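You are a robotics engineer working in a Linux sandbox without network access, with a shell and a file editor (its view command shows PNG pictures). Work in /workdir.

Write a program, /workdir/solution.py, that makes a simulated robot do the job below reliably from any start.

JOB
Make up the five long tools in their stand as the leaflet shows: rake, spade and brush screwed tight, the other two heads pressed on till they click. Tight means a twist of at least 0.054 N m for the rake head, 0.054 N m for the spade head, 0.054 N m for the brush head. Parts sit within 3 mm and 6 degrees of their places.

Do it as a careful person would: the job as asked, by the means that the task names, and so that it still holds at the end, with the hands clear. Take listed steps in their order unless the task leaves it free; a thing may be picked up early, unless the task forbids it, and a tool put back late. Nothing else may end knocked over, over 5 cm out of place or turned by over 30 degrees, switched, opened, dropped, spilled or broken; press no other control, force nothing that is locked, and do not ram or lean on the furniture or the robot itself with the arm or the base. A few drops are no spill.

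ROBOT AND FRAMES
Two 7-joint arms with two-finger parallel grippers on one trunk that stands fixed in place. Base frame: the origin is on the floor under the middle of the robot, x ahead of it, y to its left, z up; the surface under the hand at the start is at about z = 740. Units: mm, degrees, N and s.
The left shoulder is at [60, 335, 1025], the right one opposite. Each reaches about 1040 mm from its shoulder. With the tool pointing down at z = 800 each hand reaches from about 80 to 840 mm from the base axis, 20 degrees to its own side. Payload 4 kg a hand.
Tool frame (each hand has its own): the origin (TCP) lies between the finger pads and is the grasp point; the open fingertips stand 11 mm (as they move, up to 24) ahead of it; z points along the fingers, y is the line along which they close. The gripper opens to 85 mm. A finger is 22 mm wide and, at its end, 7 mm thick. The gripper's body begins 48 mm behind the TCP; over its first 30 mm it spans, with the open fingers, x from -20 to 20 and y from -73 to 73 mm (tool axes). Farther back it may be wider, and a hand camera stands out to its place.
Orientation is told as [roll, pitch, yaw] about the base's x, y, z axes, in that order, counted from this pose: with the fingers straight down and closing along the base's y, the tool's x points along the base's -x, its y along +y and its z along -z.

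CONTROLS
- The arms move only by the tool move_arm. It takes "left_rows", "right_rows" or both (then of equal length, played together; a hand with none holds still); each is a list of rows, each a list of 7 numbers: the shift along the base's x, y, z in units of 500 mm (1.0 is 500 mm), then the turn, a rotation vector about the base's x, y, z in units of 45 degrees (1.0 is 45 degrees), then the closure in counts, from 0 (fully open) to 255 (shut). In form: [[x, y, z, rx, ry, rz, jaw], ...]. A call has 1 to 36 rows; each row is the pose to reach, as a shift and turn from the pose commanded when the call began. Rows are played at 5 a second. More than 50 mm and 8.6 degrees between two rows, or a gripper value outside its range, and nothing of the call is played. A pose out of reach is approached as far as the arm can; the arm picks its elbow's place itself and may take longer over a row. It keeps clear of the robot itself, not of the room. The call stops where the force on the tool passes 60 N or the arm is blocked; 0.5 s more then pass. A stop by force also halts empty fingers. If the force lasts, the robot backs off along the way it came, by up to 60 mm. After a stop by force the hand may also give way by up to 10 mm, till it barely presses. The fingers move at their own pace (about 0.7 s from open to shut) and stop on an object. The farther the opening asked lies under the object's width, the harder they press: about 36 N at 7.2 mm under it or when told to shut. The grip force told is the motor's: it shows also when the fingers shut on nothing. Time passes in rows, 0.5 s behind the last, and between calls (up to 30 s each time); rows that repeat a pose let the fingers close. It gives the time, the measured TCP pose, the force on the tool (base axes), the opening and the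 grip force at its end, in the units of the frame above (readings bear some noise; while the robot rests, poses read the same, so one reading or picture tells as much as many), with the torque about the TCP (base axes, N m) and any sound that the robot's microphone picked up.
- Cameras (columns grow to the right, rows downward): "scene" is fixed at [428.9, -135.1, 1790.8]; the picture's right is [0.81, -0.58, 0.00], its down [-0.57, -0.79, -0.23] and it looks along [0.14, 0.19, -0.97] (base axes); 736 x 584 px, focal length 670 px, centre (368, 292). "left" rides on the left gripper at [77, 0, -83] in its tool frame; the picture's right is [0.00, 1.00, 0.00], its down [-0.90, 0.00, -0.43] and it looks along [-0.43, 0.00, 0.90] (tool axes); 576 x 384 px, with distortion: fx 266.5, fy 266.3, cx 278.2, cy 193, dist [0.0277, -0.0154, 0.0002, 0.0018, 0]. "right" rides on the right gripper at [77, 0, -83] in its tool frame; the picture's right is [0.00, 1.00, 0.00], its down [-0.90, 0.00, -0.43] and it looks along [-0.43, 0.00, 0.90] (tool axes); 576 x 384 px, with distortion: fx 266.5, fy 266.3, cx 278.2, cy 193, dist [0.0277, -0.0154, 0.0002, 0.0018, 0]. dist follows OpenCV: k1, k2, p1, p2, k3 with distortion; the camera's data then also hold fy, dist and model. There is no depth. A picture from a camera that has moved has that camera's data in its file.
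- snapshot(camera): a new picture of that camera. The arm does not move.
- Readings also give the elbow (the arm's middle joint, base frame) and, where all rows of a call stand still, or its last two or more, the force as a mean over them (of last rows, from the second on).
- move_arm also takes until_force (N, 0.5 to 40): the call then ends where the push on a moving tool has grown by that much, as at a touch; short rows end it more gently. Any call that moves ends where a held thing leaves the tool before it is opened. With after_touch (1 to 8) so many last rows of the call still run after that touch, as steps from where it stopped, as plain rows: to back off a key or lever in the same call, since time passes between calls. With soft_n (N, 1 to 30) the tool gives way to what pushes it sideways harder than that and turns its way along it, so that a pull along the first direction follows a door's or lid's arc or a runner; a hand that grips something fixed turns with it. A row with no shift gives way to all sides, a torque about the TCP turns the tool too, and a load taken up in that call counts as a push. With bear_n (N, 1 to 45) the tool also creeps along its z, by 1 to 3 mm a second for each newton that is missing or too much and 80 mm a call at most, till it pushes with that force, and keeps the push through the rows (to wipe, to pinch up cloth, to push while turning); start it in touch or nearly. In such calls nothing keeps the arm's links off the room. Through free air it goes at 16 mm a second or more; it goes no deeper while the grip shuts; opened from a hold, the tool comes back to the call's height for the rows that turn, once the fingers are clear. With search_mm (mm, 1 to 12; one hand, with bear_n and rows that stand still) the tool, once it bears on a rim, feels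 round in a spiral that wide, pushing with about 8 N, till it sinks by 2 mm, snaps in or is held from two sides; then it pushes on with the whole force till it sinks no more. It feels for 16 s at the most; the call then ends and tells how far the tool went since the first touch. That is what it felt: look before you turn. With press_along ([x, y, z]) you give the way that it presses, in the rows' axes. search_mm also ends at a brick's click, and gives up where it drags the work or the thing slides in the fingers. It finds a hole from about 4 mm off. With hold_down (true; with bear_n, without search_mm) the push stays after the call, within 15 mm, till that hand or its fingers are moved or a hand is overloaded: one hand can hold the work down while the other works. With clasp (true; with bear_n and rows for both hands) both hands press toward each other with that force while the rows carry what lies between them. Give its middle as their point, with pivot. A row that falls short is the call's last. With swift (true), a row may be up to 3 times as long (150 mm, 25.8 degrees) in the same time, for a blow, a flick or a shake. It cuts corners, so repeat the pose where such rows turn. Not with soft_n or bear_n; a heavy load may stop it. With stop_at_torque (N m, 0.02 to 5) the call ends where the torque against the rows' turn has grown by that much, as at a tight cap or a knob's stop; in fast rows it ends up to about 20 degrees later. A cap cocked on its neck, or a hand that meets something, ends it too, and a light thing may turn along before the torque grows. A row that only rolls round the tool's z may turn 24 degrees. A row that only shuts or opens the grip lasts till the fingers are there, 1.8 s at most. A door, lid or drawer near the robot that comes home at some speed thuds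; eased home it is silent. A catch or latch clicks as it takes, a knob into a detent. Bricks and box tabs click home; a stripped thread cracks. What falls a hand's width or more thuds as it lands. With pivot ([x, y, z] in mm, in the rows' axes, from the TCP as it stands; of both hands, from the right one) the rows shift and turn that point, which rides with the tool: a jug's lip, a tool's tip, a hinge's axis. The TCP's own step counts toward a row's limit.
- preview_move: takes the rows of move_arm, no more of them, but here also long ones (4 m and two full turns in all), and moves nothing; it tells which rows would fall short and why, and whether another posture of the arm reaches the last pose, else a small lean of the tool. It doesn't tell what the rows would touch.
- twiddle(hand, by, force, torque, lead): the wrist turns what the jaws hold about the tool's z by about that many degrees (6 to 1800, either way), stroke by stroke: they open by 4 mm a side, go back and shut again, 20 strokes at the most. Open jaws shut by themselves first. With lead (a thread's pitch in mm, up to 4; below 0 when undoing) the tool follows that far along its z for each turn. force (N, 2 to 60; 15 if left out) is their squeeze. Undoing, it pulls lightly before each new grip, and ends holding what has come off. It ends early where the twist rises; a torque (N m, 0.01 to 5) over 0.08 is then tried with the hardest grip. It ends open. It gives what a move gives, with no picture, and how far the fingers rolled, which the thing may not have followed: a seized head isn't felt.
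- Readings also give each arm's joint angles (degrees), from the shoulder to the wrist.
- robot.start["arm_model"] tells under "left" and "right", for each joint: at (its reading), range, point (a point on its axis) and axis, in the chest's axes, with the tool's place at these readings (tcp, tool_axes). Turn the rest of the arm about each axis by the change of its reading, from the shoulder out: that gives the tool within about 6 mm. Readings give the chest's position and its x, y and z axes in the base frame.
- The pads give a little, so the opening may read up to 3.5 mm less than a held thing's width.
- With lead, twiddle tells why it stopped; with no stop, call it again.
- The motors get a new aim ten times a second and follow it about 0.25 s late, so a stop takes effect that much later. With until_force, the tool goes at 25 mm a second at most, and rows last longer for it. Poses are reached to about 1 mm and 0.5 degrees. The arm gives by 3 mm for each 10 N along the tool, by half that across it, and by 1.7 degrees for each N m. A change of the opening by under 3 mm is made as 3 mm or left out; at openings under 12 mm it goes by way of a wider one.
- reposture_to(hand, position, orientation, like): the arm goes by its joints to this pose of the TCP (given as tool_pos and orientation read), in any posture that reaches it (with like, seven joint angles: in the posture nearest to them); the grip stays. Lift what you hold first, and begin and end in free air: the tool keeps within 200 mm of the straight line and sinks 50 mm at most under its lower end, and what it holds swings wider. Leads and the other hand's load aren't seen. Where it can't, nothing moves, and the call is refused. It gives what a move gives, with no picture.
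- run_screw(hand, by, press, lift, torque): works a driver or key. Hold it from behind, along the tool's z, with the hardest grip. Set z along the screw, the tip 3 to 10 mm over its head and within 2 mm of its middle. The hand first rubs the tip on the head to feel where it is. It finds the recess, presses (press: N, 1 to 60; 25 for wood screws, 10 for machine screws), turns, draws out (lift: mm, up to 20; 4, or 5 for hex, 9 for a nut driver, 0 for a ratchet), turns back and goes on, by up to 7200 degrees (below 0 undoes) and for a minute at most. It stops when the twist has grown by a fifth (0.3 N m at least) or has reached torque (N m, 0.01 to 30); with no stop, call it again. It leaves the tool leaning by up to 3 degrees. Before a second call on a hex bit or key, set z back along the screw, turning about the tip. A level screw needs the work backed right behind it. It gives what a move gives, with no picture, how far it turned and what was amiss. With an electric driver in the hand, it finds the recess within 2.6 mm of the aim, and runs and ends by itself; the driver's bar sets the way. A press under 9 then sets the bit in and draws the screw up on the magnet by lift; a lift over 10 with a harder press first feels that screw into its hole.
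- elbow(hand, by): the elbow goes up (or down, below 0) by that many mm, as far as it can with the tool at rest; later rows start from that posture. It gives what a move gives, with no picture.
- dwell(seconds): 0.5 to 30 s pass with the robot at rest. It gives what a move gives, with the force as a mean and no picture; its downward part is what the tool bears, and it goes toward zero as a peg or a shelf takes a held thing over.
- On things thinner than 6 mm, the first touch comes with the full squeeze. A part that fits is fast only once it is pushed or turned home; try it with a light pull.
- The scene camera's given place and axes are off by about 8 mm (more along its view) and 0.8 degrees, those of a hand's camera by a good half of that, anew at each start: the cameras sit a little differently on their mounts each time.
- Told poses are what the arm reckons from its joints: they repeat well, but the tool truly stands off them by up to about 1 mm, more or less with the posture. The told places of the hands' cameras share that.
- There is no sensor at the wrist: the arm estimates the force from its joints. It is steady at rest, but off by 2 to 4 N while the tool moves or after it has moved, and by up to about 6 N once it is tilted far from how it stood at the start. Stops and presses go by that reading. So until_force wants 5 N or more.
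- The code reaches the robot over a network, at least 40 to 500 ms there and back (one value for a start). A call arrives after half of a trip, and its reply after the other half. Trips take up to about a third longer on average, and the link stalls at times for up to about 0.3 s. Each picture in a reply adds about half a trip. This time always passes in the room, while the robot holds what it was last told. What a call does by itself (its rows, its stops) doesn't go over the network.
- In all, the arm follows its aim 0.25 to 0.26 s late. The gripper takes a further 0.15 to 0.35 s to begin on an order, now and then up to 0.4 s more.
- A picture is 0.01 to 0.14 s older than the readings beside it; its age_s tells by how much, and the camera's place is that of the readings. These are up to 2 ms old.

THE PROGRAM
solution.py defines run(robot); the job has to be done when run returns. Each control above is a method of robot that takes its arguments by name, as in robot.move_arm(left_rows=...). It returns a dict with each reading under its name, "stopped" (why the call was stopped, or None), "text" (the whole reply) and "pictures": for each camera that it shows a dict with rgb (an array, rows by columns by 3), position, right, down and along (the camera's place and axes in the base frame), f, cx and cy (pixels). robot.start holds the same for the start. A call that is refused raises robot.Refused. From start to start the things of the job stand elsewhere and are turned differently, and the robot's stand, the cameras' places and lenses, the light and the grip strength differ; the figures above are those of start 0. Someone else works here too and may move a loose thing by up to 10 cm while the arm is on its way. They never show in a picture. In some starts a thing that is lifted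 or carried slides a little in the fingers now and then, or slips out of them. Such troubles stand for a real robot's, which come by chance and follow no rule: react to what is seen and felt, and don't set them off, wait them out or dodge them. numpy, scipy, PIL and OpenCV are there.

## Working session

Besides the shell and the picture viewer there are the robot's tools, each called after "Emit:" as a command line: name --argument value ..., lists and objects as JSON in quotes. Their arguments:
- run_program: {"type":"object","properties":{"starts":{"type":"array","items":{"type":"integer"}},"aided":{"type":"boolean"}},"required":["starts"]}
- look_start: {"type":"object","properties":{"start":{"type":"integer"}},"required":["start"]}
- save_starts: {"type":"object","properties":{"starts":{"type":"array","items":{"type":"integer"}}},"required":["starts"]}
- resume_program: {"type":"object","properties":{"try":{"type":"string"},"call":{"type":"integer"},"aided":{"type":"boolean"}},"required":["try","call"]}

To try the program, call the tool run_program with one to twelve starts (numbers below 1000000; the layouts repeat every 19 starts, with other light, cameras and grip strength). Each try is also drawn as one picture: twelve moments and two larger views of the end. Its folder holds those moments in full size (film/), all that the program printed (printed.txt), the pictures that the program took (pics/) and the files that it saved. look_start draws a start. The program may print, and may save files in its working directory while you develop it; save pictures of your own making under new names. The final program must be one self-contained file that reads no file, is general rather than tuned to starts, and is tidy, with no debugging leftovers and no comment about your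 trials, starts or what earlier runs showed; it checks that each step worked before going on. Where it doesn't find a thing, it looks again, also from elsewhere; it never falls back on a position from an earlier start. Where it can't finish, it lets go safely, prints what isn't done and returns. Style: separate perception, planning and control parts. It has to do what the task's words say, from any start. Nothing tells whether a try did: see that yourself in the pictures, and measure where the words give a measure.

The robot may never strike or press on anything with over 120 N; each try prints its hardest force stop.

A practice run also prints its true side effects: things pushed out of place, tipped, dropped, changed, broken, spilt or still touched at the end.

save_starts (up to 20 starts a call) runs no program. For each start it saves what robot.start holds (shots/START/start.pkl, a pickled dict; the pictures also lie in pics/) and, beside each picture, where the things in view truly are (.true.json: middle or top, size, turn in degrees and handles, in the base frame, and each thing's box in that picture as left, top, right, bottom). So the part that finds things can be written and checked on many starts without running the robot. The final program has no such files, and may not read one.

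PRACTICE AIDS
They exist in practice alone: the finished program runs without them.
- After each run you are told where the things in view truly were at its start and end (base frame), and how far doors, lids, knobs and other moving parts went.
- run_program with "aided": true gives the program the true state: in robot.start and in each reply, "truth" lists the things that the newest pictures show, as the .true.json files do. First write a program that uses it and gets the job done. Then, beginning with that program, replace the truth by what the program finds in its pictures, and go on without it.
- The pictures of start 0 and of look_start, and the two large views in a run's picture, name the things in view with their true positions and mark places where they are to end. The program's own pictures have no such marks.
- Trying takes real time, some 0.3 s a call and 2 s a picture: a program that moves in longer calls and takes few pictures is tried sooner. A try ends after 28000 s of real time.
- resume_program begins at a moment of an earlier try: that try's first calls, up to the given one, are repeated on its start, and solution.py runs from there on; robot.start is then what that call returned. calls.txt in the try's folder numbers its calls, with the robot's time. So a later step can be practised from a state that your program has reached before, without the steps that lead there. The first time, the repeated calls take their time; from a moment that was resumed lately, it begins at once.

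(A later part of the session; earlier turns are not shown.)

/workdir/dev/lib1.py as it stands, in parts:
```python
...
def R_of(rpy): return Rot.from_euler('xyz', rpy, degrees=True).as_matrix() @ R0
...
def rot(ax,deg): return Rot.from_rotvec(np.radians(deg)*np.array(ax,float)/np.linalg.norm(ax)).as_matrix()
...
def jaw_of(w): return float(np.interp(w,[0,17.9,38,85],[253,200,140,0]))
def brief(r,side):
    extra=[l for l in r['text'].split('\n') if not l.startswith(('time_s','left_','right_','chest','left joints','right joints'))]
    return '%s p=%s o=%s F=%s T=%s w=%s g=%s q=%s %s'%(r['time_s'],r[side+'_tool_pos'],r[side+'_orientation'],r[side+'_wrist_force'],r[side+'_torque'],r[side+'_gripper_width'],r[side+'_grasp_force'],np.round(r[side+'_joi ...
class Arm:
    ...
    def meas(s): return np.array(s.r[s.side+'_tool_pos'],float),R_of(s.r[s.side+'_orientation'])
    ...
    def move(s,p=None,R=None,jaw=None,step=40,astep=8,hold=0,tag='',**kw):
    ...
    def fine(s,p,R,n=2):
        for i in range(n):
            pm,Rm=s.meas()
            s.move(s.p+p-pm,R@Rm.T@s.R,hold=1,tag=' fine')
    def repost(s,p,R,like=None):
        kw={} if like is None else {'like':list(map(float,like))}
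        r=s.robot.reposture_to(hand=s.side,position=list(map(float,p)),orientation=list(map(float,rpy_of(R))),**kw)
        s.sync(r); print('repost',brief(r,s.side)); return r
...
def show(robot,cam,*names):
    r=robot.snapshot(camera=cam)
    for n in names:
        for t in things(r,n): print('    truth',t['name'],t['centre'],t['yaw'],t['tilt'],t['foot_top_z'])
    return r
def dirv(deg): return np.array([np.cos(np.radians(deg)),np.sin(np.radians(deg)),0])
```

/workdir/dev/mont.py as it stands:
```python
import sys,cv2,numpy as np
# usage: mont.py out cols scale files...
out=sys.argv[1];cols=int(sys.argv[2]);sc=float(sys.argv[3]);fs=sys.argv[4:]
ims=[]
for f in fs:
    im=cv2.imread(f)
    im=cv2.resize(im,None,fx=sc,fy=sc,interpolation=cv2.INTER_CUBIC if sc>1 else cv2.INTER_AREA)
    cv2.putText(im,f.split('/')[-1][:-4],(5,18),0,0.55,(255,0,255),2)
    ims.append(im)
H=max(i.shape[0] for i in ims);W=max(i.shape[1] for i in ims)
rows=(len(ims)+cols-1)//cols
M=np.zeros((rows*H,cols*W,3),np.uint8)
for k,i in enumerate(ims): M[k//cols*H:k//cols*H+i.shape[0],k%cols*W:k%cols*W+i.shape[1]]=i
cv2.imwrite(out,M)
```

View /workdir/dev/a.png

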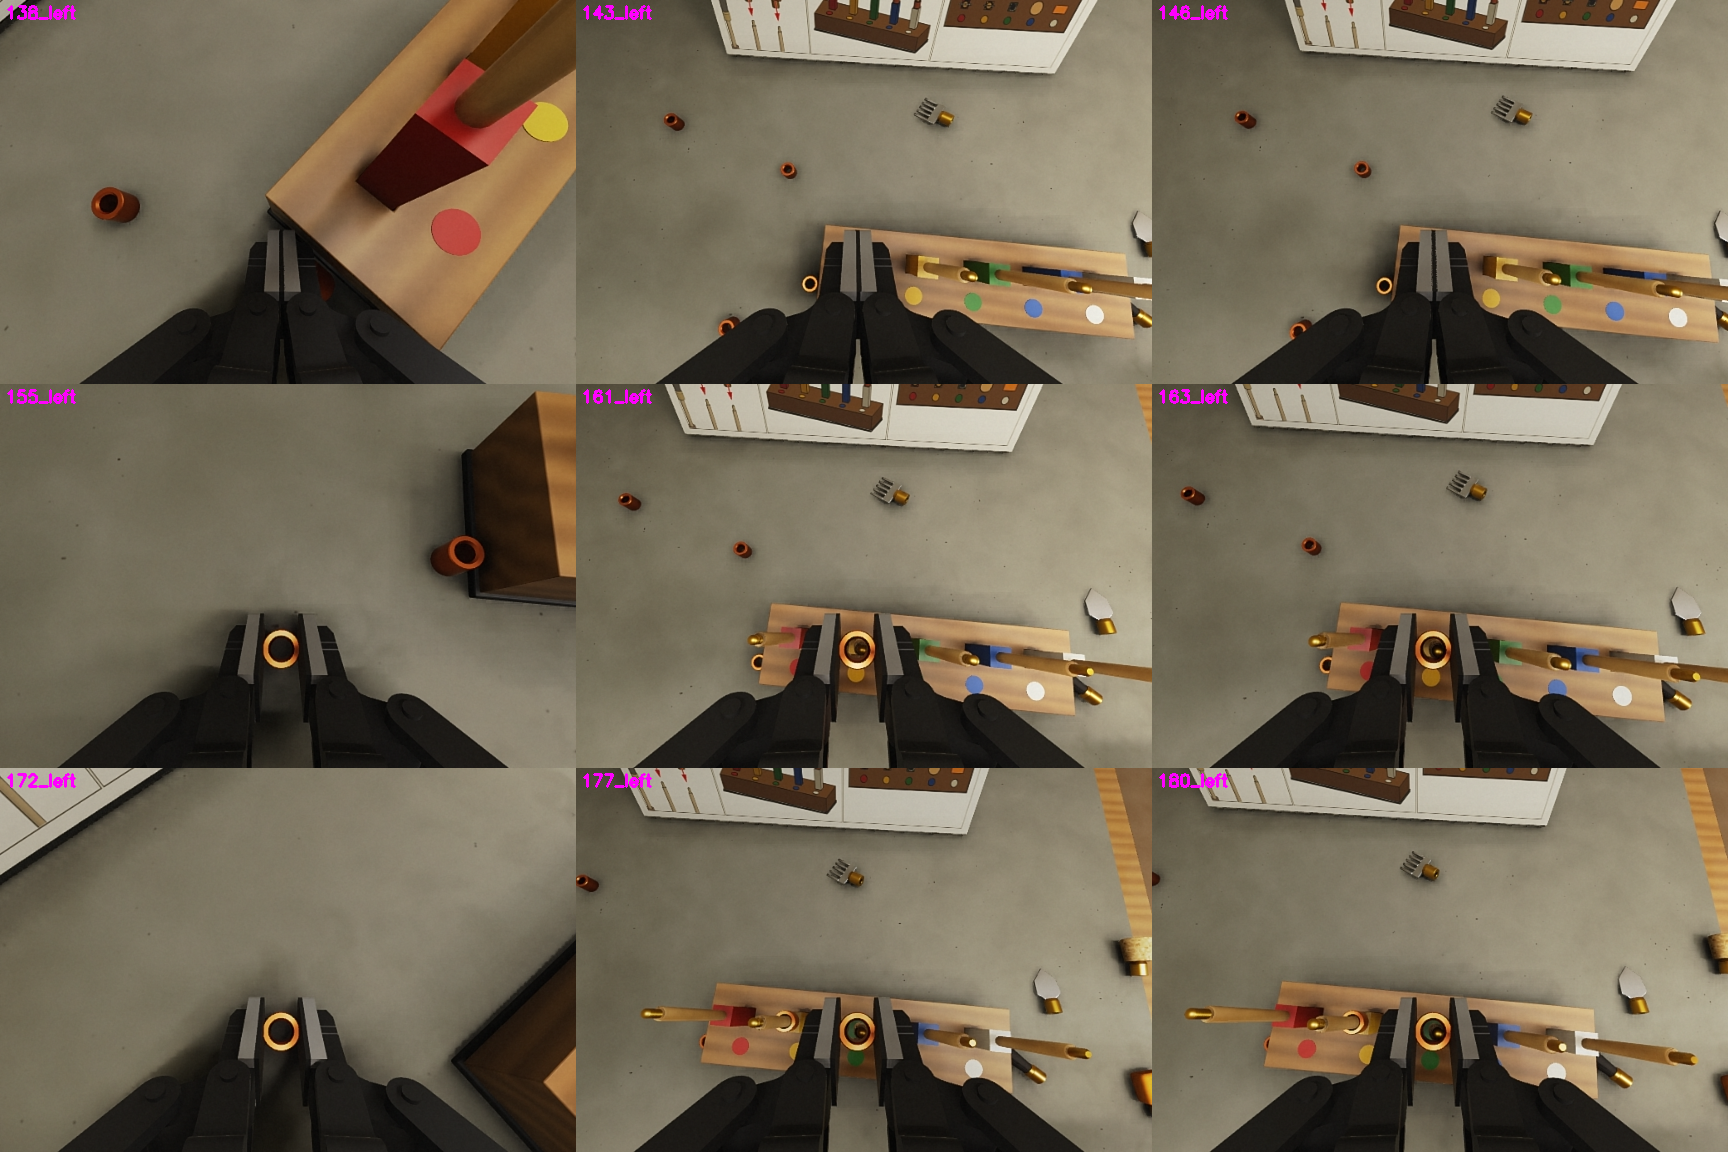

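```bash
cd /workdir; cat dev/lib1.py > solution.py; cat >> solution.py <<'E'
def run(robot):
    L=Arm(robot,'left'); A=Arm(robot,'right'); A.jaw=jaw_of(30); L.jaw=0
    L.move([520,230,1000]); L.move([617,190,900],R_of([0,60,90]))
    # spade
    u=dirv(4)*np.cos(np.radians(9))-Z*np.sin(np.radians(9))
    c=np.array([652,-226.5,743.7]); mouth=c-26*u
    R=R_of([0,-12,184])
    p=mouth+3.5*u-R[:,2]*20; p[2]=766.5
    A.move(p+[0,0,150],R,jaw=jaw_of(26)); A.move(p+[0,0,30]); A.move(p,step=10,hold=1); show(robot,'right','spade')
    A.move(jaw=255); show(robot,'right','spade')
    pm,Rm=A.meas(); m=Rm.T@(mouth-pm); m[1]=0; ul=Rm.T@u; print(m,ul)
    A.move(p+[0,0,200]); show(robot,'right','spade')
    Rf=R_of([0,87,180+20])
    A.move([560,-60,980],Rf)
    pf=np.array([617,41.5,909])-Rf@m
    A.move(pf+[0,0,25]); A.move(pf+[0,0,5],step=10); A.fine(pf+[0,0,5],Rf,1)
    show(robot,'right','spade','yellow'); show(robot,'left','spade','yellow')
    A.move(A.p+[0,0,-15],step=2,until_force=6)
    show(robot,'right','spade','yellow'); show(robot,'left','spade','yellow')
    A.move(hold=5,bear_n=6,press_along=[0,0,-1])
    show(robot,'right','spade','yellow'); show(robot,'left','spade','yellow')
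    A.move(jaw=jaw_of(30),hold=5)
    show(robot,'right','spade','yellow'); show(robot,'left','spade','yellow')
    A.move(A.p-Rf[:,2]*50,step=15,hold=5)
    show(robot,'right','spade','yellow'); show(robot,'left','spade','yellow')
E
```

```text
(no output)
```

Emit:
resume_program --try "008_start0" --call 182 --aided true

```text
start 0: the program ran to its end; ended at 325 s after 28 calls; force stops 0; side effects: none; picture: runs/009_start0/film.png
truly, at the start (base frame, mm): tool stand middle [697.0, -33.0, 761.0], turned -96.0 degrees; red tool handle middle [540.0, -37.0, 748.0], turned -94.0 degrees; ferrule middle [721.0, 176.0, 747.0], turned -27.0 degrees; yellow tool handle middle [529.0, 101.0, 748.0], turned -86.0 degrees; ferrule middle [782.0, 318.0, 747.0], turned -53.0 degrees; green tool handle middle [520.0, -84.0, 748.0], turned -92.0 degrees; ferrule middle [431.0, 9.0, 747.0], turned -123.0 degrees; blue tool handle middle [533.0, 58.0, 748.0], turned -85.0 degrees; ferrule middle [622.0, 143.0, 747.0], turned -64.0 degrees; white tool handle middle [545.0, 0.0, 748.0], turned -90.0 degrees; ferrule middle [553.0, 227.0, 747.0], turned 42.0 degrees; rake head middle [797.0, -1.0, 745.0], turned 146.0 degrees; spade head middle [652.0, -228.0, 745.0], turned 94.0 degrees; brush head middle [572.0, -188.0, 747.0], turned 147.0 degrees; tamper head middle [689.0, -328.0, 751.0], turned 179.0 degrees; wiper head middle [544.0, -318.0, 748.0], turned 98.0 degrees
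truly, at the end (base frame, mm): tool stand middle [604.0, -13.0, 761.0], turned -95.0 degrees; red tool handle middle [622.0, 96.0, 830.0], turned -95.0 degrees; ferrule middle [613.0, -14.0, 837.0], turned 16.0 degrees; yellow tool handle middle [618.0, 41.0, 830.0], turned -95.0 degrees; ferrule middle [607.0, -69.0, 837.0], turned -54.0 degrees; green tool handle middle [612.0, -14.0, 830.0], turned -95.0 degrees; ferrule middle [603.0, -123.0, 837.0], turned -122.0 degrees; blue tool handle middle [607.0, -69.0, 830.0], turned -95.0 degrees; ferrule middle [596.0, 145.0, 747.0], turned -72.0 degrees; white tool handle middle [603.0, -124.0, 830.0], turned -95.0 degrees; ferrule middle [617.0, 41.0, 837.0], turned 47.0 degrees; rake head middle [797.0, -1.0, 745.0], turned 146.0 degrees; spade head middle [618.0, 41.0, 929.0], turned 101.0 degrees; brush head middle [572.0, -188.0, 747.0], turned 147.0 degrees; tamper head middle [689.0, -328.0, 751.0], turned 179.0 degrees; wiper head middle [544.0, -318.0, 748.0], turned 98.0 degrees
o far: 2']
    truth spade head [615.0, 42.0, 940.0] 101.0 0 [914.0, 966.0]
    truth yellow tool handle [617.0, 41.0, 830.0] -95.0 0 [750.0, 910.0]
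    truth spade head [615.0, 42.0, 940.0] 101.0 0 [914.0, 966.0]
    truth yellow tool handle [617.0, 41.0, 830.0] -95.0 0 [750.0, 910.0]
 [597.3  33.9 902.2] 315.1 p=[597.9, 34.7, 914.0] o=[-0.4, 87.6, -160.4] F=[-0.4, 0.4, 0.9] T=[0.12, -0.23, 0.01] w=13.6 g=35.7 q=[15, 72, -44, 120, 169, 102, -141] ['hardest press of base, trunk or arm so far: 55 N', 'stops so far: 2', "stopped in row 6 (right hand): the force on the tool changed by as much as was asked; the commanded pose now lies on the row's line, as far along as the tool got"]
    truth spade head [615.0, 42.0, 936.0] 101.0 1 [910.0, 962.0]
    truth yellow tool handle [618.0, 41.0, 830.0] -95.0 0 [750.0, 910.0]
    truth spade head [615.0, 42.0, 936.0] 101.0 1 [910.0, 962.0]
    truth yellow tool handle [618.0, 41.0, 830.0] -95.0 0 [750.0, 910.0]
 [597.9  34.7 914. ] 317.6 p=[597.3, 34.5, 907.6] o=[4.0, 86.9, -156.0] F=[1.9, 0.7, -0.3] T=[0.21, -0.19, 0.15] w=13.6 g=35.8 q=[16, 72, -43, 120, 169, 102, -141] ['hardest press of base, trunk or arm so far: 55 N', 'stops so far: 2']
    truth spade head [615.0, 41.0, 929.0] 101.0 1 [903.0, 955.0]
    truth yellow tool handle [616.0, 41.0, 830.0] -95.0 1 [750.0, 910.0]
    truth spade head [615.0, 41.0, 929.0] 101.0 1 [903.0, 955.0]
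    truth yellow tool handle [616.0, 41.0, 830.0] -95.0 1 [750.0, 910.0]
 [597.3  34.5 907.6] 320.6 p=[597.3, 34.4, 907.5] o=[3.8, 87.0, -156.3] F=[2.4, 1.0, -0.3] T=[0.24, -0.15, 0.19] w=30.8 g=0.1 q=[16, 72, -43, 120, 169, 102, -141] ['hardest press of base, trunk or arm so far: 55 N', 'stops so far: 2']
    truth spade head [618.0, 41.0, 929.0] 101.0 0 [903.0, 955.0]
    truth yellow tool handle [618.0, 41.0, 830.0] -95.0 0 [750.0, 910.0]
    truth spade head [618.0, 41.0, 929.0] 101.0 0 [903.0, 955.0]
    truth yellow tool handle [618.0, 41.0, 830.0] -95.0 0 [750.0, 910.0]
 [550.4  17.4 910.2] 323.8 p=[550.5, 16.9, 910.4] o=[3.9, 86.9, -156.2] F=[0.4, 1.5, -0.7] T=[0.36, -0.25, -0.04] w=30.8 g=0.0 q=[20, 72, -41, 128, 166, 111, -146] ['hardest press of base, trunk or arm so far: 55 N', 'stops so far: 2']
    truth spade head [618.0, 41.0, 929.0] 101.0 0 [903.0, 955.0]
    truth yellow tool handle [618.0, 41.0, 830.0] -95.0 0 [750.0, 910.0]
    truth spade head [618.0, 41.0, 929.0] 101.0 0 [903.0, 955.0]
    truth yellow tool handle [618.0, 41.0, 830.0] -95.0 0 [750.0, 910.0]
```

```bash
cd /workdir; head -22 runs/009_start0/printed.txt | cut -c1-300;  f=($(ls runs/009_start0/pics/*.png | grep -v 000_)); echo ${#f[@]}; python3 dev/mont.py dev/a.png 3 1 ${f[@]:1:4} ${f[@]:8:1} ${f[@]:11:2}; tail -3 runs/009_start0/calls.txt
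```

```text
 [ 520.  230. 1000.] 290.9 p=[519.1, 229.5, 1000.5] o=[0.1, 38.1, 179.7] F=[0.4, -1.8, -0.3] T=[0.47, -0.1, 0.21] w=85.1 g=0.1 q=[64, 7, 49, 125, 20, 15, -34] ['hardest press of base, trunk or arm so far: 55 N', 'stops so far: 1']
 [617. 190. 900.] 294.9 p=[556.1, 201.0, 964.3] o=[4.0, 45.7, 148.8] F=[0.4, -1.6, 0.1] T=[0.36, -0.02, 0.28] w=85.1 g=0.0 q=[-44, 29, -58, 123, -17, 0, 48] ['the left upper arm leant on something, up to 44 N', 'hardest press of base, trunk or arm so far: 55 N', 'stops so far: 2', 'stopped in row 6 
 [ 634.  -227.8  916.5] 296.5 p=[633.7, -226.7, 916.9] o=[-0.3, -12.2, -175.6] F=[-0.9, 2.6, 0.3] T=[-0.55, -0.19, 0.1] w=26.9 g=0.1 q=[-9, 69, -77, 45, 60, 106, -32] ['hardest press of base, trunk or arm so far: 55 N', 'stops so far: 2']
 [ 634.  -227.8  796.5] 297.8 p=[634.1, -227.0, 796.7] o=[-0.1, -12.0, -175.7] F=[0.0, 1.2, 0.7] T=[-0.11, -0.12, 0.08] w=26.9 g=0.1 q=[-12, 78, -74, 54, 63, 94, -35] ['hardest press of base, trunk or arm so far: 55 N', 'stops so far: 2']
 [ 634.  -227.8  766.5] 299.3 p=[633.7, -226.7, 767.0] o=[-0.1, -11.9, -175.7] F=[-1.2, 2.5, -0.1] T=[-0.43, -0.23, -0.04] w=26.9 g=0.1 q=[-12, 79, -72, 56, 64, 92, -36] ['hardest press of base, trunk or arm so far: 55 N', 'stops so far: 2']
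    truth spade head [652.0, -227.0, 745.0] 94.0 99 [732.0, 757.0]
 [ 634.  -227.8  766.5] 301.2 p=[633.8, -226.7, 767.4] o=[-0.1, -11.9, -175.7] F=[-1.3, 2.3, -0.4] T=[-0.42, -0.25, -0.06] w=13.6 g=35.9 q=[-12, 79, -72, 56, 64, 92, -36] ['hardest press of base, trunk or arm so far: 55 N', 'stops so far: 2']
    truth spade head [652.0, -225.0, 745.0] 95.0 99 [732.0, 757.0]
[-3.30591222  0.         20.75873184] [ 0.99870611  0.0050832  -0.0505991 ]
 [ 634.  -227.8  966.5] 303.2 p=[633.5, -226.5, 967.4] o=[-0.2, -11.9, -175.6] F=[-0.9, 3.0, -0.6] T=[-0.32, -0.1, 0.15] w=13.6 g=35.2 q=[-7, 64, -73, 39, 55, 110, -28] ['hardest press of base, trunk or arm so far: 55 N', 'stops so far: 2']
    truth spade head [652.0, -225.0, 945.0] 95.0 99 [932.0, 957.0]
 [560. -60. 980.] 308.1 p=[560.4, -60.3, 980.7] o=[-0.1, 87.1, -160.1] F=[0.8, 1.2, -1.5] T=[0.22, -0.32, -0.03] w=13.6 g=35.6 q=[5, 61, -46, 139, 169, 106, -144] ['hardest press of base, trunk or arm so far: 55 N', 'stops so far: 2']
 [597.7  34.5 938.4] 309.4 p=[597.5, 35.0, 938.4] o=[0.6, 87.1, -159.4] F=[1.1, 1.0, -0.5] T=[0.1, -0.05, 0.06] w=13.6 g=36.3 q=[14, 68, -46, 122, 166, 100, -140] ['hardest press of base, trunk or arm so far: 55 N', 'stops so far: 2']
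 [597.7  34.5 918.4] 310.6 p=[598.1, 35.0, 919.6] o=[-0.1, 87.1, -160.1] F=[0.3, 1.0, -0.3] T=[0.06, -0.08, 0.0] w=13.6 g=36.0 q=[15, 71, -44, 121, 168, 101, -141] ['hardest press of base, trunk or arm so far: 55 N', 'stops so far: 2']
 fine [597.3  33.9 917.2] 312.5 p=[597.4, 35.3, 918.4] o=[0.0, 87.1, -160.0] F=[0.9, 2.2, -1.4] T=[0.16, -0.24, -0.1] w=13.6 g=35.8 q=[15, 71, -44, 121, 168, 101, -141] ['hardest press of base, trunk or arm so far: 55 N', 'stops so far: 2']
    truth spade head [615.0, 42.0, 940.0] 101.0 0 [914.0, 966.0]
    truth yellow tool handle [617.0, 41.0, 830.0] -95.0 0 [750.0, 910.0]
    truth spade head [615.0, 42.0, 940.0] 101.0 0 [914.0, 966.0]
    truth yellow tool handle [617.0, 41.0, 830.0] -95.0 0 [750.0, 910.0]
 [597.3  33.9 902.2] 315.1 p=[597.9, 34.7, 914.0] o=[-0.4, 87.6, -160.4] F=[-0.4, 0.4, 0.9] T=[0.12, -0.23, 0.01] w=13.6 g=35.7 q=[15, 72, -44, 120, 169, 102, -141] ['hardest press of base, trunk or arm so far: 55 N', 'stops so far: 2', "stopped in row 6 (right hand): the force on the tool changed b
    truth spade head [615.0, 42.0, 936.0] 101.0 1 [910.0, 962.0]
    truth yellow tool handle [618.0, 41.0, 830.0] -95.0 0 [750.0, 910.0]
13
208 323.8 s move_arm
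209 324.0 s snapshot
210 324.4 s snapshot
```

View /workdir/dev/a.png

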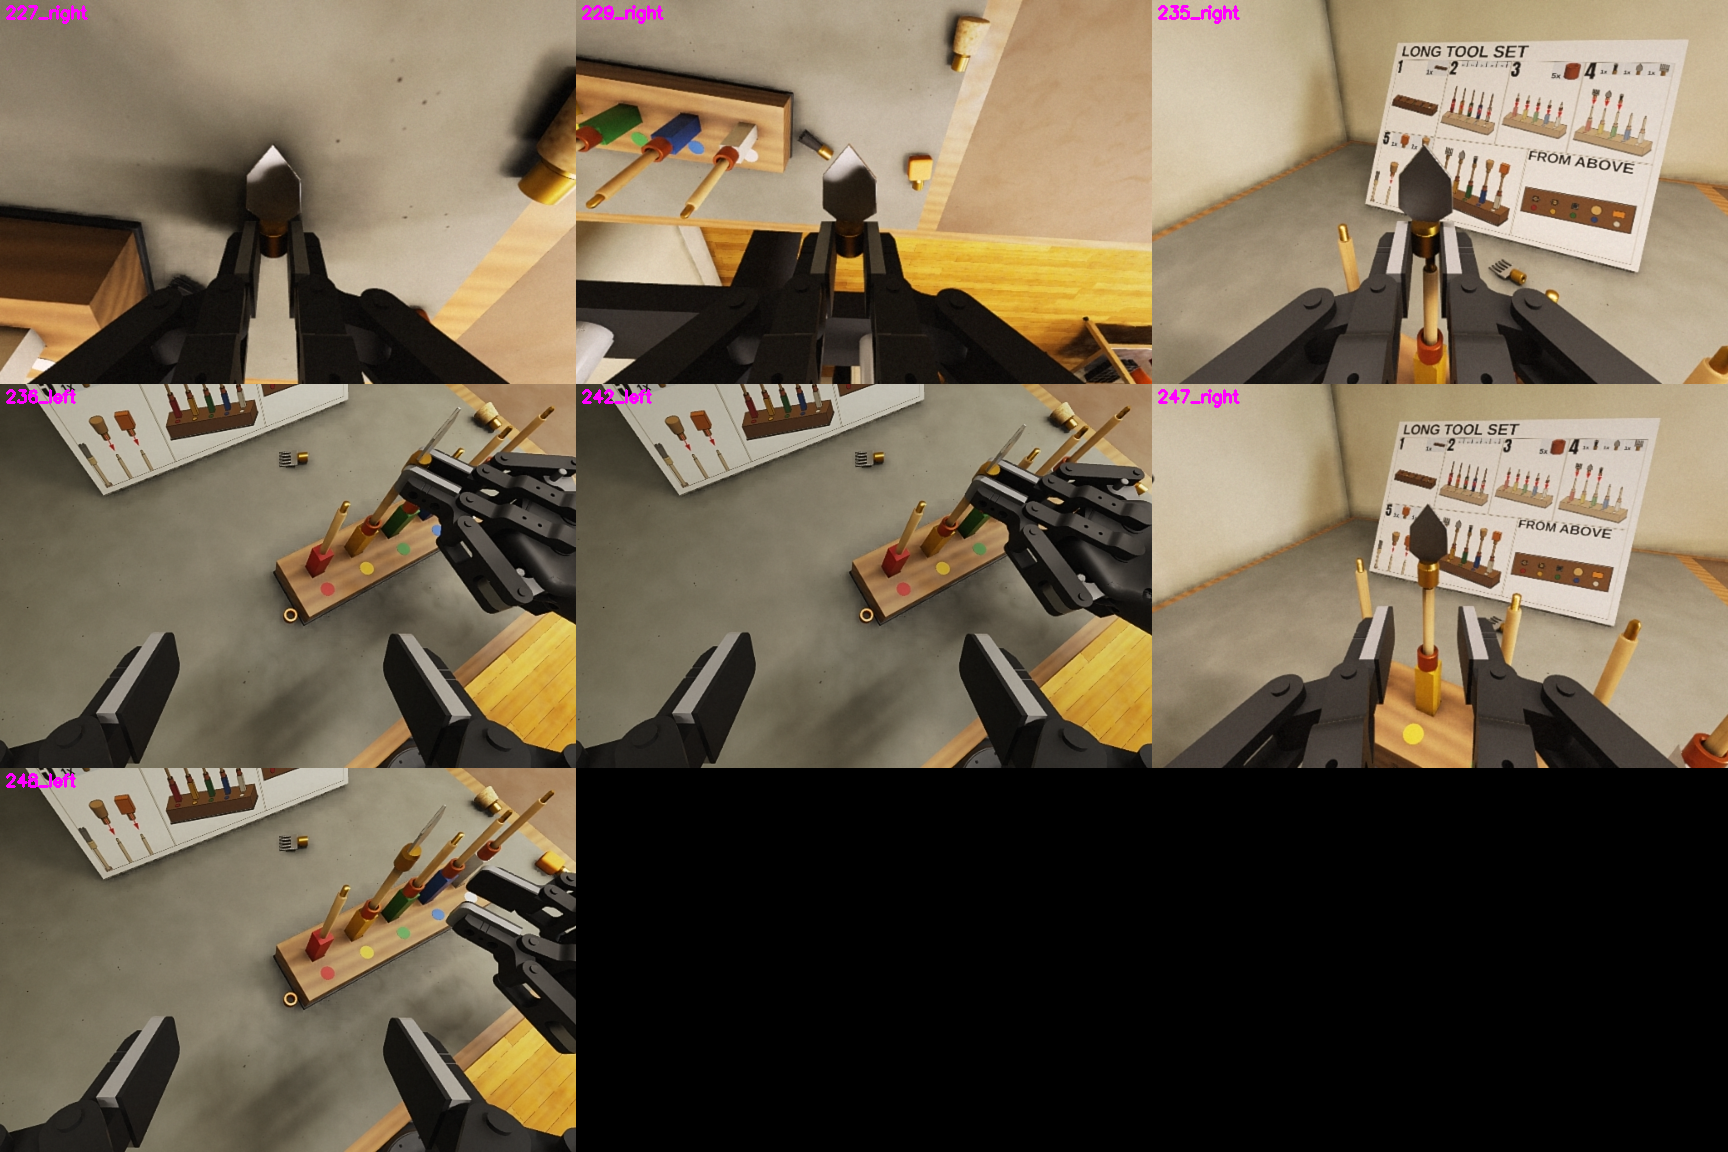

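```bash
cd /workdir; sed -i "s/'left joints','right joints'))/'left joints','right joints','hardest','stops so'))/" dev/lib1.py; cat dev/lib1.py > solution.py; cat >> solution.py <<'E'
def run(robot):
    L=Arm(robot,'left'); A=Arm(robot,'right'); A.jaw=jaw_of(30); L.jaw=0
    L.repost([480,250,1050],R_of([0,0,180]),like=[20,25,10,90,0,70,0])
    A.move([540,-100,930]); A.repost([500,-300,1000],R_of([0,0,-90]),like=[0,30,-20,80,10,70,40])
    # closing direction across the blade: blade lies along 101 deg; closing along 11 deg -> yaw 281
    yaw=281
    L.move([618,41,1030],R_of([0,0,yaw]),jaw=jaw_of(36))
    show(robot,'left','spade')
    L.move([618,41,955],step=15); L.fine(np.array([618,41,955]),R_of([0,0,yaw]),1)
    show(robot,'left','spade')
    for s in range(4):
        L.move(jaw=255)
        for k in range(6):
            L.move(R=rot(Z,-30)@L.R,astep=10,hold=2); 
            show(robot,'left','spade')
        L.move(jaw=jaw_of(36))
        L.move(R=rot(Z,90)@L.R,astep=22);L.move(R=rot(Z,90)@L.R,astep=22)
E
```

```text
(no output)
```

Emit:
resume_program --try "009_start0" --call 208 --aided true

```text
start 0: the program ran to its end; ended at 433 s after 72 calls; force stops 0; side effects: none; picture: runs/010_start0/film.png
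truly, at the start (base frame, mm): tool stand middle [697.0, -33.0, 761.0], turned -96.0 degrees; red tool handle middle [540.0, -37.0, 748.0], turned -94.0 degrees; ferrule middle [721.0, 176.0, 747.0], turned -27.0 degrees; yellow tool handle middle [529.0, 101.0, 748.0], turned -86.0 degrees; ferrule middle [782.0, 318.0, 747.0], turned -53.0 degrees; green tool handle middle [520.0, -84.0, 748.0], turned -92.0 degrees; ferrule middle [431.0, 9.0, 747.0], turned -123.0 degrees; blue tool handle middle [533.0, 58.0, 748.0], turned -85.0 degrees; ferrule middle [622.0, 143.0, 747.0], turned -64.0 degrees; white tool handle middle [545.0, 0.0, 748.0], turned -90.0 degrees; ferrule middle [553.0, 227.0, 747.0], turned 42.0 degrees; rake head middle [797.0, -1.0, 745.0], turned 146.0 degrees; spade head middle [652.0, -228.0, 745.0], turned 94.0 degrees; brush head middle [572.0, -188.0, 747.0], turned 147.0 degrees; tamper head middle [689.0, -328.0, 751.0], turned 179.0 degrees; wiper head middle [544.0, -318.0, 748.0], turned 98.0 degrees
truly, at the end (base frame, mm): tool stand middle [604.0, -13.0, 761.0], turned -95.0 degrees; red tool handle middle [622.0, 96.0, 830.0], turned -95.0 degrees; ferrule middle [613.0, -14.0, 837.0], turned 16.0 degrees; yellow tool handle middle [617.0, 41.0, 830.0], turned -97.0 degrees; ferrule middle [607.0, -69.0, 837.0], turned -54.0 degrees; green tool handle middle [612.0, -14.0, 830.0], turned -95.0 degrees; ferrule middle [603.0, -123.0, 837.0], turned -122.0 degrees; blue tool handle middle [607.0, -69.0, 830.0], turned -95.0 degrees; white tool handle middle [603.0, -123.0, 830.0], turned -95.0 degrees; ferrule middle [617.0, 41.0, 837.0], turned 45.0 degrees; rake head middle [797.0, -1.0, 745.0], turned 146.0 degrees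; spade head middle [617.0, 41.0, 928.0], turned 102.0 degrees; brush head middle [572.0, -188.0, 747.0], turned 147.0 degrees; tamper head middle [689.0, -328.0, 751.0], turned 179.0 degrees; wiper head middle [544.0, -318.0, 748.0], turned 98.0 degrees; leaflet middle [962.0, 49.0, 873.0], turned -94.0 degrees
de head [617.0, 41.0, 928.0] -79.0 0 [902.0, 954.0]
 [617.7  40.8 955.1] 407.1 p=[617.7, 40.5, 954.8] o=[-0.2, 0.2, 101.2] F=[0.4, -0.8, 0.0] T=[0.18, 0.01, 0.16] w=36.8 g=0.1 q=[45, 53, 50, 50, -38, 89, 70] 
 [617.7  40.8 955.1] 409.4 p=[617.5, 40.7, 955.3] o=[-0.3, -0.1, -168.8] F=[0.6, -0.9, 0.0] T=[0.25, -0.01, 0.09] w=36.8 g=0.0 q=[48, 58, 66, 49, -50, 95, -16] 
 [617.7  40.8 955.1] 411.7 p=[617.7, 41.4, 954.9] o=[0.1, 0.1, -78.8] F=[0.0, 0.2, 0.6] T=[-0.02, 0.02, 0.08] w=36.8 g=0.1 q=[50, 62, 78, 50, -61, 100, -102] 
 [617.7  40.8 955.1] 413.2 p=[617.3, 40.7, 954.5] o=[0.1, 0.1, -79.0] F=[0.1, 0.1, 0.1] T=[0.1, 0.02, 0.1] w=2.1 g=29.9 q=[50, 62, 78, 50, -61, 100, -102] 
 [617.7  40.8 955.1] 415.1 p=[617.6, 40.9, 955.5] o=[-0.1, 0.0, -109.1] F=[0.8, -0.5, 1.0] T=[0.02, 0.02, 0.17] w=2.1 g=29.4 q=[50, 61, 75, 50, -58, 98, -72] 
    truth spade head [617.0, 41.0, 929.0] -109.0 0 [903.0, 955.0]
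 [617.7  40.8 955.1] 417.4 p=[617.7, 40.7, 955.2] o=[-0.1, 0.1, -139.0] F=[0.1, -0.6, 0.5] T=[0.2, -0.05, 0.2] w=2.1 g=29.1 q=[49, 60, 72, 50, -56, 97, -44] 
    truth spade head [617.0, 41.0, 929.0] -139.0 0 [903.0, 955.0]
 [617.7  40.8 955.1] 419.6 p=[617.1, 41.1, 954.5] o=[-0.1, 0.2, -168.9] F=[0.8, -1.3, 1.1] T=[0.24, -0.04, 0.23] w=2.1 g=29.6 q=[49, 58, 68, 50, -52, 95, -14] 
    truth spade head [617.0, 41.0, 928.0] -169.0 0 [902.0, 954.0]
 [617.7  40.8 955.1] 421.9 p=[617.5, 41.2, 954.8] o=[0.0, 0.2, 161.3] F=[0.6, -1.9, 1.2] T=[0.37, -0.01, 0.09] w=2.1 g=29.2 q=[48, 57, 64, 50, -49, 93, 14] 
    truth spade head [617.0, 41.0, 928.0] 161.0 0 [902.0, 954.0]
 [617.7  40.8 955.1] 424.1 p=[617.5, 40.9, 954.7] o=[0.0, 0.2, 131.0] F=[0.9, -1.4, 0.1] T=[0.29, 0.22, 0.09] w=2.1 g=29.1 q=[47, 56, 59, 50, -45, 92, 43] 
    truth spade head [617.0, 41.0, 928.0] 131.0 0 [902.0, 954.0]
 [617.7  40.8 955.1] 426.3 p=[618.1, 41.1, 954.8] o=[0.0, 0.2, 100.9] F=[0.0, -2.3, 1.0] T=[0.23, -0.05, 0.04] w=2.1 g=29.4 q=[45, 54, 53, 50, -40, 90, 71] 
    truth spade head [618.0, 41.0, 928.0] 101.0 0 [902.0, 954.0]
 [617.7  40.8 955.1] 428.2 p=[618.0, 41.1, 954.7] o=[0.0, 0.2, 101.0] F=[0.4, -1.6, 1.1] T=[0.24, -0.04, 0.05] w=36.8 g=0.1 q=[45, 54, 53, 50, -40, 90, 71] 
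 [617.7  40.8 955.1] 430.4 p=[617.1, 40.6, 954.9] o=[-0.1, 0.0, -168.9] F=[1.1, -0.9, 0.2] T=[0.31, 0.24, 0.19] w=36.8 g=0.2 q=[49, 59, 70, 50, -54, 96, -14] 
 [617.7  40.8 955.1] 432.7 p=[617.1, 40.8, 955.2] o=[0.1, 0.2, -79.0] F=[0.3, -1.0, 1.7] T=[0.34, 0.04, 0.09] w=36.8 g=0.2 q=[51, 63, 82, 50, -64, 101, -101]
```

```bash
cd /workdir; cat runs/010_start0/printed.txt | cut -c1-170 | head -58;  f=($(ls runs/010_start0/pics/*.png | grep -v 000_)); echo ${#f[@]}; python3 dev/mont.py dev/a.png 3 1 ${f[@]:0:3}; tail -3 runs/010_start0/calls.txt
```

```text
repost 328.6 p=[480.2, 249.9, 1049.9] o=[0.0, -0.1, -180.0] F=[1.5, -0.4, 0.7] T=[0.13, 0.18, 0.1] w=85.1 g=0.0 q=[15, 17, 6, 86, -2, 78, -9] 
 [ 540. -100.  930.] 330.3 p=[539.9, -100.5, 929.7] o=[4.0, 87.0, -155.9] F=[0.6, 1.6, -0.6] T=[0.13, 0.02, -0.09] w=30.8 g=0.1 q=[16, 65, -22, 145, 173, 118, -163] 
repost 342.7 p=[500.3, -299.8, 999.9] o=[0.1, -0.3, -89.8] F=[-0.7, 2.7, 1.1] T=[-0.35, -0.17, 0.04] w=30.8 g=0.1 q=[-29, 29, -51, 89, 23, 74, 65] 
 [ 618.   41. 1030.] 346.0 p=[618.3, 41.3, 1029.8] o=[0.3, 0.3, -78.8] F=[0.4, -2.0, 1.1] T=[0.23, 0.06, 0.18] w=36.3 g=0.0 q=[34, 49, 25, 35, -18, 98, -122] 
    truth spade head [618.0, 41.0, 929.0] 101.0 0 [903.0, 955.0]
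 [618.  41. 955.] 348.1 p=[618.3, 41.2, 954.9] o=[0.1, 0.1, -79.0] F=[0.5, -1.7, 1.1] T=[0.26, 0.03, 0.1] w=36.3 g=0.0 q=[36, 50, 24, 49, -18, 84, -119] 
 fine [617.7  40.8 955.1] 349.2 p=[617.4, 40.7, 955.1] o=[0.2, 0.1, -79.0] F=[0.6, -1.5, 0.7] T=[0.25, 0.05, 0.15] w=36.1 g=0.0 q=[36, 49, 24, 49, -18, 84, -119] 
    truth spade head [618.0, 41.0, 929.0] 101.0 0 [903.0, 955.0]
 [617.7  40.8 955.1] 351.1 p=[617.6, 40.8, 955.1] o=[-0.1, -0.2, -79.0] F=[0.9, -1.0, 0.8] T=[0.22, 0.07, 0.06] w=2.1 g=29.6 q=[36, 49, 24, 49, -18, 85, -119] 
 [617.7  40.8 955.1] 352.8 p=[617.7, 40.9, 955.0] o=[-0.1, -0.3, -108.9] F=[1.1, -1.4, 2.1] T=[0.15, 0.16, 0.21] w=2.1 g=29.5 q=[34, 49, 18, 49, -14, 84, -92] 
    truth spade head [617.0, 41.0, 929.0] 71.0 0 [903.0, 955.0]
 [617.7  40.8 955.1] 354.8 p=[617.7, 41.0, 955.0] o=[-0.1, -0.3, -138.9] F=[0.1, -0.8, 0.5] T=[0.16, -0.07, 0.06] w=2.1 g=29.7 q=[32, 49, 12, 48, -9, 84, -64] 
    truth spade head [617.0, 41.0, 929.0] 41.0 0 [903.0, 955.0]
 [617.7  40.8 955.1] 357.1 p=[617.6, 40.9, 954.9] o=[-0.1, -0.2, -169.1] F=[0.5, -2.0, -0.4] T=[0.3, -0.18, 0.13] w=2.1 g=29.2 q=[29, 49, 6, 48, -4, 84, -36] 
    truth spade head [617.0, 41.0, 929.0] 11.0 0 [903.0, 955.0]
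 [617.7  40.8 955.1] 359.4 p=[617.5, 40.7, 954.8] o=[-0.1, -0.2, 160.8] F=[1.9, -0.7, 0.7] T=[0.18, 0.24, -0.02] w=2.1 g=29.5 q=[27, 49, 0, 48, 0, 83, -8] 
    truth spade head [617.0, 41.0, 929.0] -19.0 0 [903.0, 955.0]
 [617.7  40.8 955.1] 361.6 p=[617.6, 40.8, 954.8] o=[-0.1, -0.1, 131.0] F=[-0.2, -1.2, 0.3] T=[0.17, 0.04, 0.26] w=2.1 g=29.6 q=[25, 49, -7, 48, 5, 83, 19] 
    truth spade head [617.0, 41.0, 929.0] -49.0 0 [903.0, 955.0]
 [617.7  40.8 955.1] 363.9 p=[617.8, 41.2, 954.7] o=[0.0, 0.0, 101.1] F=[-0.5, -1.7, 1.2] T=[0.28, -0.09, 0.15] w=2.1 g=29.5 q=[23, 50, -13, 48, 10, 83, 47] 
    truth spade head [618.0, 41.0, 929.0] -79.0 0 [903.0, 955.0]
 [617.7  40.8 955.1] 365.7 p=[617.8, 41.1, 954.7] o=[0.0, 0.0, 101.1] F=[-0.5, -1.5, 1.3] T=[0.32, -0.12, 0.14] w=36.8 g=0.0 q=[23, 50, -13, 48, 10, 84, 47] 
 [617.7  40.8 955.1] 367.6 p=[617.0, 41.0, 954.9] o=[-0.2, 0.1, -168.7] F=[0.7, -1.4, 0.2] T=[0.33, -0.01, -0.01] w=36.8 g=0.0 q=[47, 55, 58, 50, -44, 92, -18] 
 [617.7  40.8 955.1] 369.9 p=[617.7, 41.5, 955.1] o=[-0.2, -0.2, -78.9] F=[0.9, -0.9, 0.7] T=[0.25, 0.04, -0.02] w=36.8 g=0.2 q=[49, 60, 71, 50, -56, 97, -104] 
 [617.7  40.8 955.1] 371.4 p=[617.5, 41.2, 954.9] o=[-0.2, -0.2, -79.0] F=[0.9, -1.1, 0.4] T=[0.3, -0.04, -0.02] w=2.1 g=29.4 q=[49, 60, 71, 50, -56, 97, -103] 
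 [617.7  40.8 955.1] 373.3 p=[617.6, 40.8, 954.9] o=[0.0, 0.0, -108.9] F=[-0.2, -0.6, 0.3] T=[0.09, -0.13, 0.18] w=2.1 g=29.6 q=[49, 58, 68, 50, -53, 95, -74] 
    truth spade head [617.0, 40.0, 929.0] -109.0 0 [903.0, 955.0]
 [617.7  40.8 955.1] 375.6 p=[617.6, 40.7, 954.8] o=[-0.1, 0.0, -139.1] F=[1.4, -1.5, 1.4] T=[0.26, 0.23, 0.12] w=2.1 g=30.1 q=[48, 57, 64, 50, -49, 94, -46] 
    truth spade head [617.0, 40.0, 929.0] -139.0 0 [903.0, 955.0]
 [617.7  40.8 955.1] 377.8 p=[617.9, 41.0, 954.7] o=[0.0, -0.1, -168.9] F=[-0.1, -1.6, -0.1] T=[0.19, -0.14, 0.08] w=2.1 g=28.8 q=[47, 56, 60, 50, -46, 93, -17] 
    truth spade head [617.0, 41.0, 929.0] -169.0 0 [903.0, 955.0]
 [617.7  40.8 955.1] 380.1 p=[617.6, 40.9, 954.7] o=[0.0, 0.0, 160.9] F=[0.9, -1.1, 1.4] T=[0.22, 0.02, 0.1] w=2.1 g=29.4 q=[46, 54, 54, 50, -41, 90, 11] 
    truth spade head [617.0, 41.0, 929.0] 161.0 0 [903.0, 955.0]
 [617.7  40.8 955.1] 382.3 p=[617.7, 40.9, 954.7] o=[0.0, 0.0, 131.0] F=[0.5, -0.9, 1.1] T=[0.3, -0.03, 0.07] w=2.1 g=29.4 q=[44, 53, 49, 50, -37, 89, 40] 
    truth spade head [617.0, 41.0, 929.0] 131.0 0 [903.0, 955.0]
 [617.7  40.8 955.1] 384.6 p=[618.0, 40.8, 954.6] o=[0.0, 0.0, 100.9] F=[-0.4, -0.4, 0.0] T=[0.11, -0.08, 0.1] w=2.1 g=29.5 q=[43, 52, 44, 49, -33, 88, 68] 
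    truth spade head [618.0, 41.0, 929.0] 101.0 0 [902.0, 955.0]
 [617.7  40.8 955.1] 386.2 p=[617.9, 40.8, 955.0] o=[0.0, 0.0, 101.0] F=[0.5, -0.1, 0.6] T=[0.06, -0.02, 0.17] w=36.8 g=0.1 q=[43, 52, 44, 49, -33, 88, 68] 
 [617.7  40.8 955.1] 388.4 p=[617.5, 41.2, 955.1] o=[0.0, -0.2, -168.7] F=[1.1, -1.1, 0.7] T=[0.24, 0.06, 0.13] w=36.8 g=0.1 q=[47, 56, 60, 50, -46, 93, -17] 
 [617.7  40.8 955.1] 390.7 p=[617.3, 41.1, 955.2] o=[0.1, 0.0, -78.8] F=[-1.1, -1.9, 1.1] T=[0.34, -0.24, 0.19] w=36.8 g=0.0 q=[50, 61, 76, 50, -59, 98, -103] 
 [617.7  40.8 955.1] 392.2 p=[617.4, 41.2, 955.1] o=[0.1, 0.0, -78.9] F=[-1.0, -2.0, 1.0] T=[0.34, -0.18, 0.18] w=2.1 g=30.1 q=[50, 61, 76, 50, -59, 98, -102] 
 [617.7  40.8 955.1] 394.1 p=[617.6, 41.2, 955.0] o=[-0.1, 0.1, -109.1] F=[-0.3, -1.7, 0.1] T=[0.27, -0.17, 0.16] w=2.1 g=29.5 q=[49, 60, 72, 50, -56, 97, -73] 
    truth spade head [617.0, 41.0, 928.0] 71.0 0 [902.0, 954.0]
 [617.7  40.8 955.1] 396.4 p=[617.6, 41.0, 955.0] o=[-0.2, 0.1, -139.0] F=[0.3, -1.6, 0.5] T=[0.39, 0.02, -0.02] w=2.1 g=29.9 q=[49, 58, 68, 50, -52, 96, -44] 
    truth spade head [617.0, 41.0, 928.0] 41.0 0 [902.0, 954.0]
 [617.7  40.8 955.1] 398.6 p=[617.9, 40.9, 954.9] o=[-0.1, 0.1, -168.8] F=[1.7, -0.5, 1.7] T=[0.16, 0.19, 0.09] w=2.1 g=29.6 q=[48, 57, 64, 50, -49, 94, -16] 
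    truth spade head [617.0, 41.0, 928.0] 11.0 0 [902.0, 954.0]
 [617.7  40.8 955.1] 400.9 p=[617.5, 40.8, 954.9] o=[-0.2, 0.2, 161.0] F=[0.0, -1.3, 1.2] T=[0.23, -0.17, -0.06] w=2.1 g=29.1 q=[47, 56, 59, 50, -45, 92, 13] 
    truth spade head [617.0, 41.0, 928.0] -19.0 0 [902.0, 954.0]
 [617.7  40.8 955.1] 403.1 p=[617.8, 41.0, 954.8] o=[-0.2, 0.2, 131.1] F=[1.1, -1.4, 0.5] T=[0.24, 0.17, 0.19] w=2.1 g=29.6 q=[46, 54, 55, 50, -42, 90, 42] 
    truth spade head [617.0, 42.0, 928.0] -49.0 0 [902.0, 954.0]
 [617.7  40.8 955.1] 405.4 p=[617.7, 40.5, 954.7] o=[-0.2, 0.2, 101.2] F=[0.5, -0.8, 0.2] T=[0.16, 0.03, 0.16] w=2.1 g=29.1 q=[45, 53, 50, 50, -38, 89, 70] 
    truth spade head [617.0, 41.0, 928.0] -79.0 0 [902.0, 954.0]
 [617.7  40.8 955.1] 407.1 p=[617.7, 40.5, 954.8] o=[-0.2, 0.2, 101.2] F=[0.4, -0.8, 0.0] T=[0.18, 0.01, 0.16] w=36.8 g=0.1 q=[45, 53, 50, 50, -38, 89, 70] 
 [617.7  40.8 955.1] 409.4 p=[617.5, 40.7, 955.3] o=[-0.3, -0.1, -168.8] F=[0.6, -0.9, 0.0] T=[0.25, -0.01, 0.09] w=36.8 g=0.0 q=[48, 58, 66, 49, -50, 95, -16] 
 [617.7  40.8 955.1] 411.7 p=[617.7, 41.4, 954.9] o=[0.1, 0.1, -78.8] F=[0.0, 0.2, 0.6] T=[-0.02, 0.02, 0.08] w=36.8 g=0.1 q=[50, 62, 78, 50, -61, 100, -102] 
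 [617.7  40.8 955.1] 413.2 p=[617.3, 40.7, 954.5] o=[0.1, 0.1, -79.0] F=[0.1, 0.1, 0.1] T=[0.1, 0.02, 0.1] w=2.1 g=29.9 q=[50, 62, 78, 50, -61, 100, -102] 
 [617.7  40.8 955.1] 415.1 p=[617.6, 40.9, 955.5] o=[-0.1, 0.0, -109.1] F=[0.8, -0.5, 1.0] T=[0.02, 0.02, 0.17] w=2.1 g=29.4 q=[50, 61, 75, 50, -58, 98, -72] 
26
278 428.2 s move_arm
279 430.4 s move_arm
280 432.7 s move_arm
```

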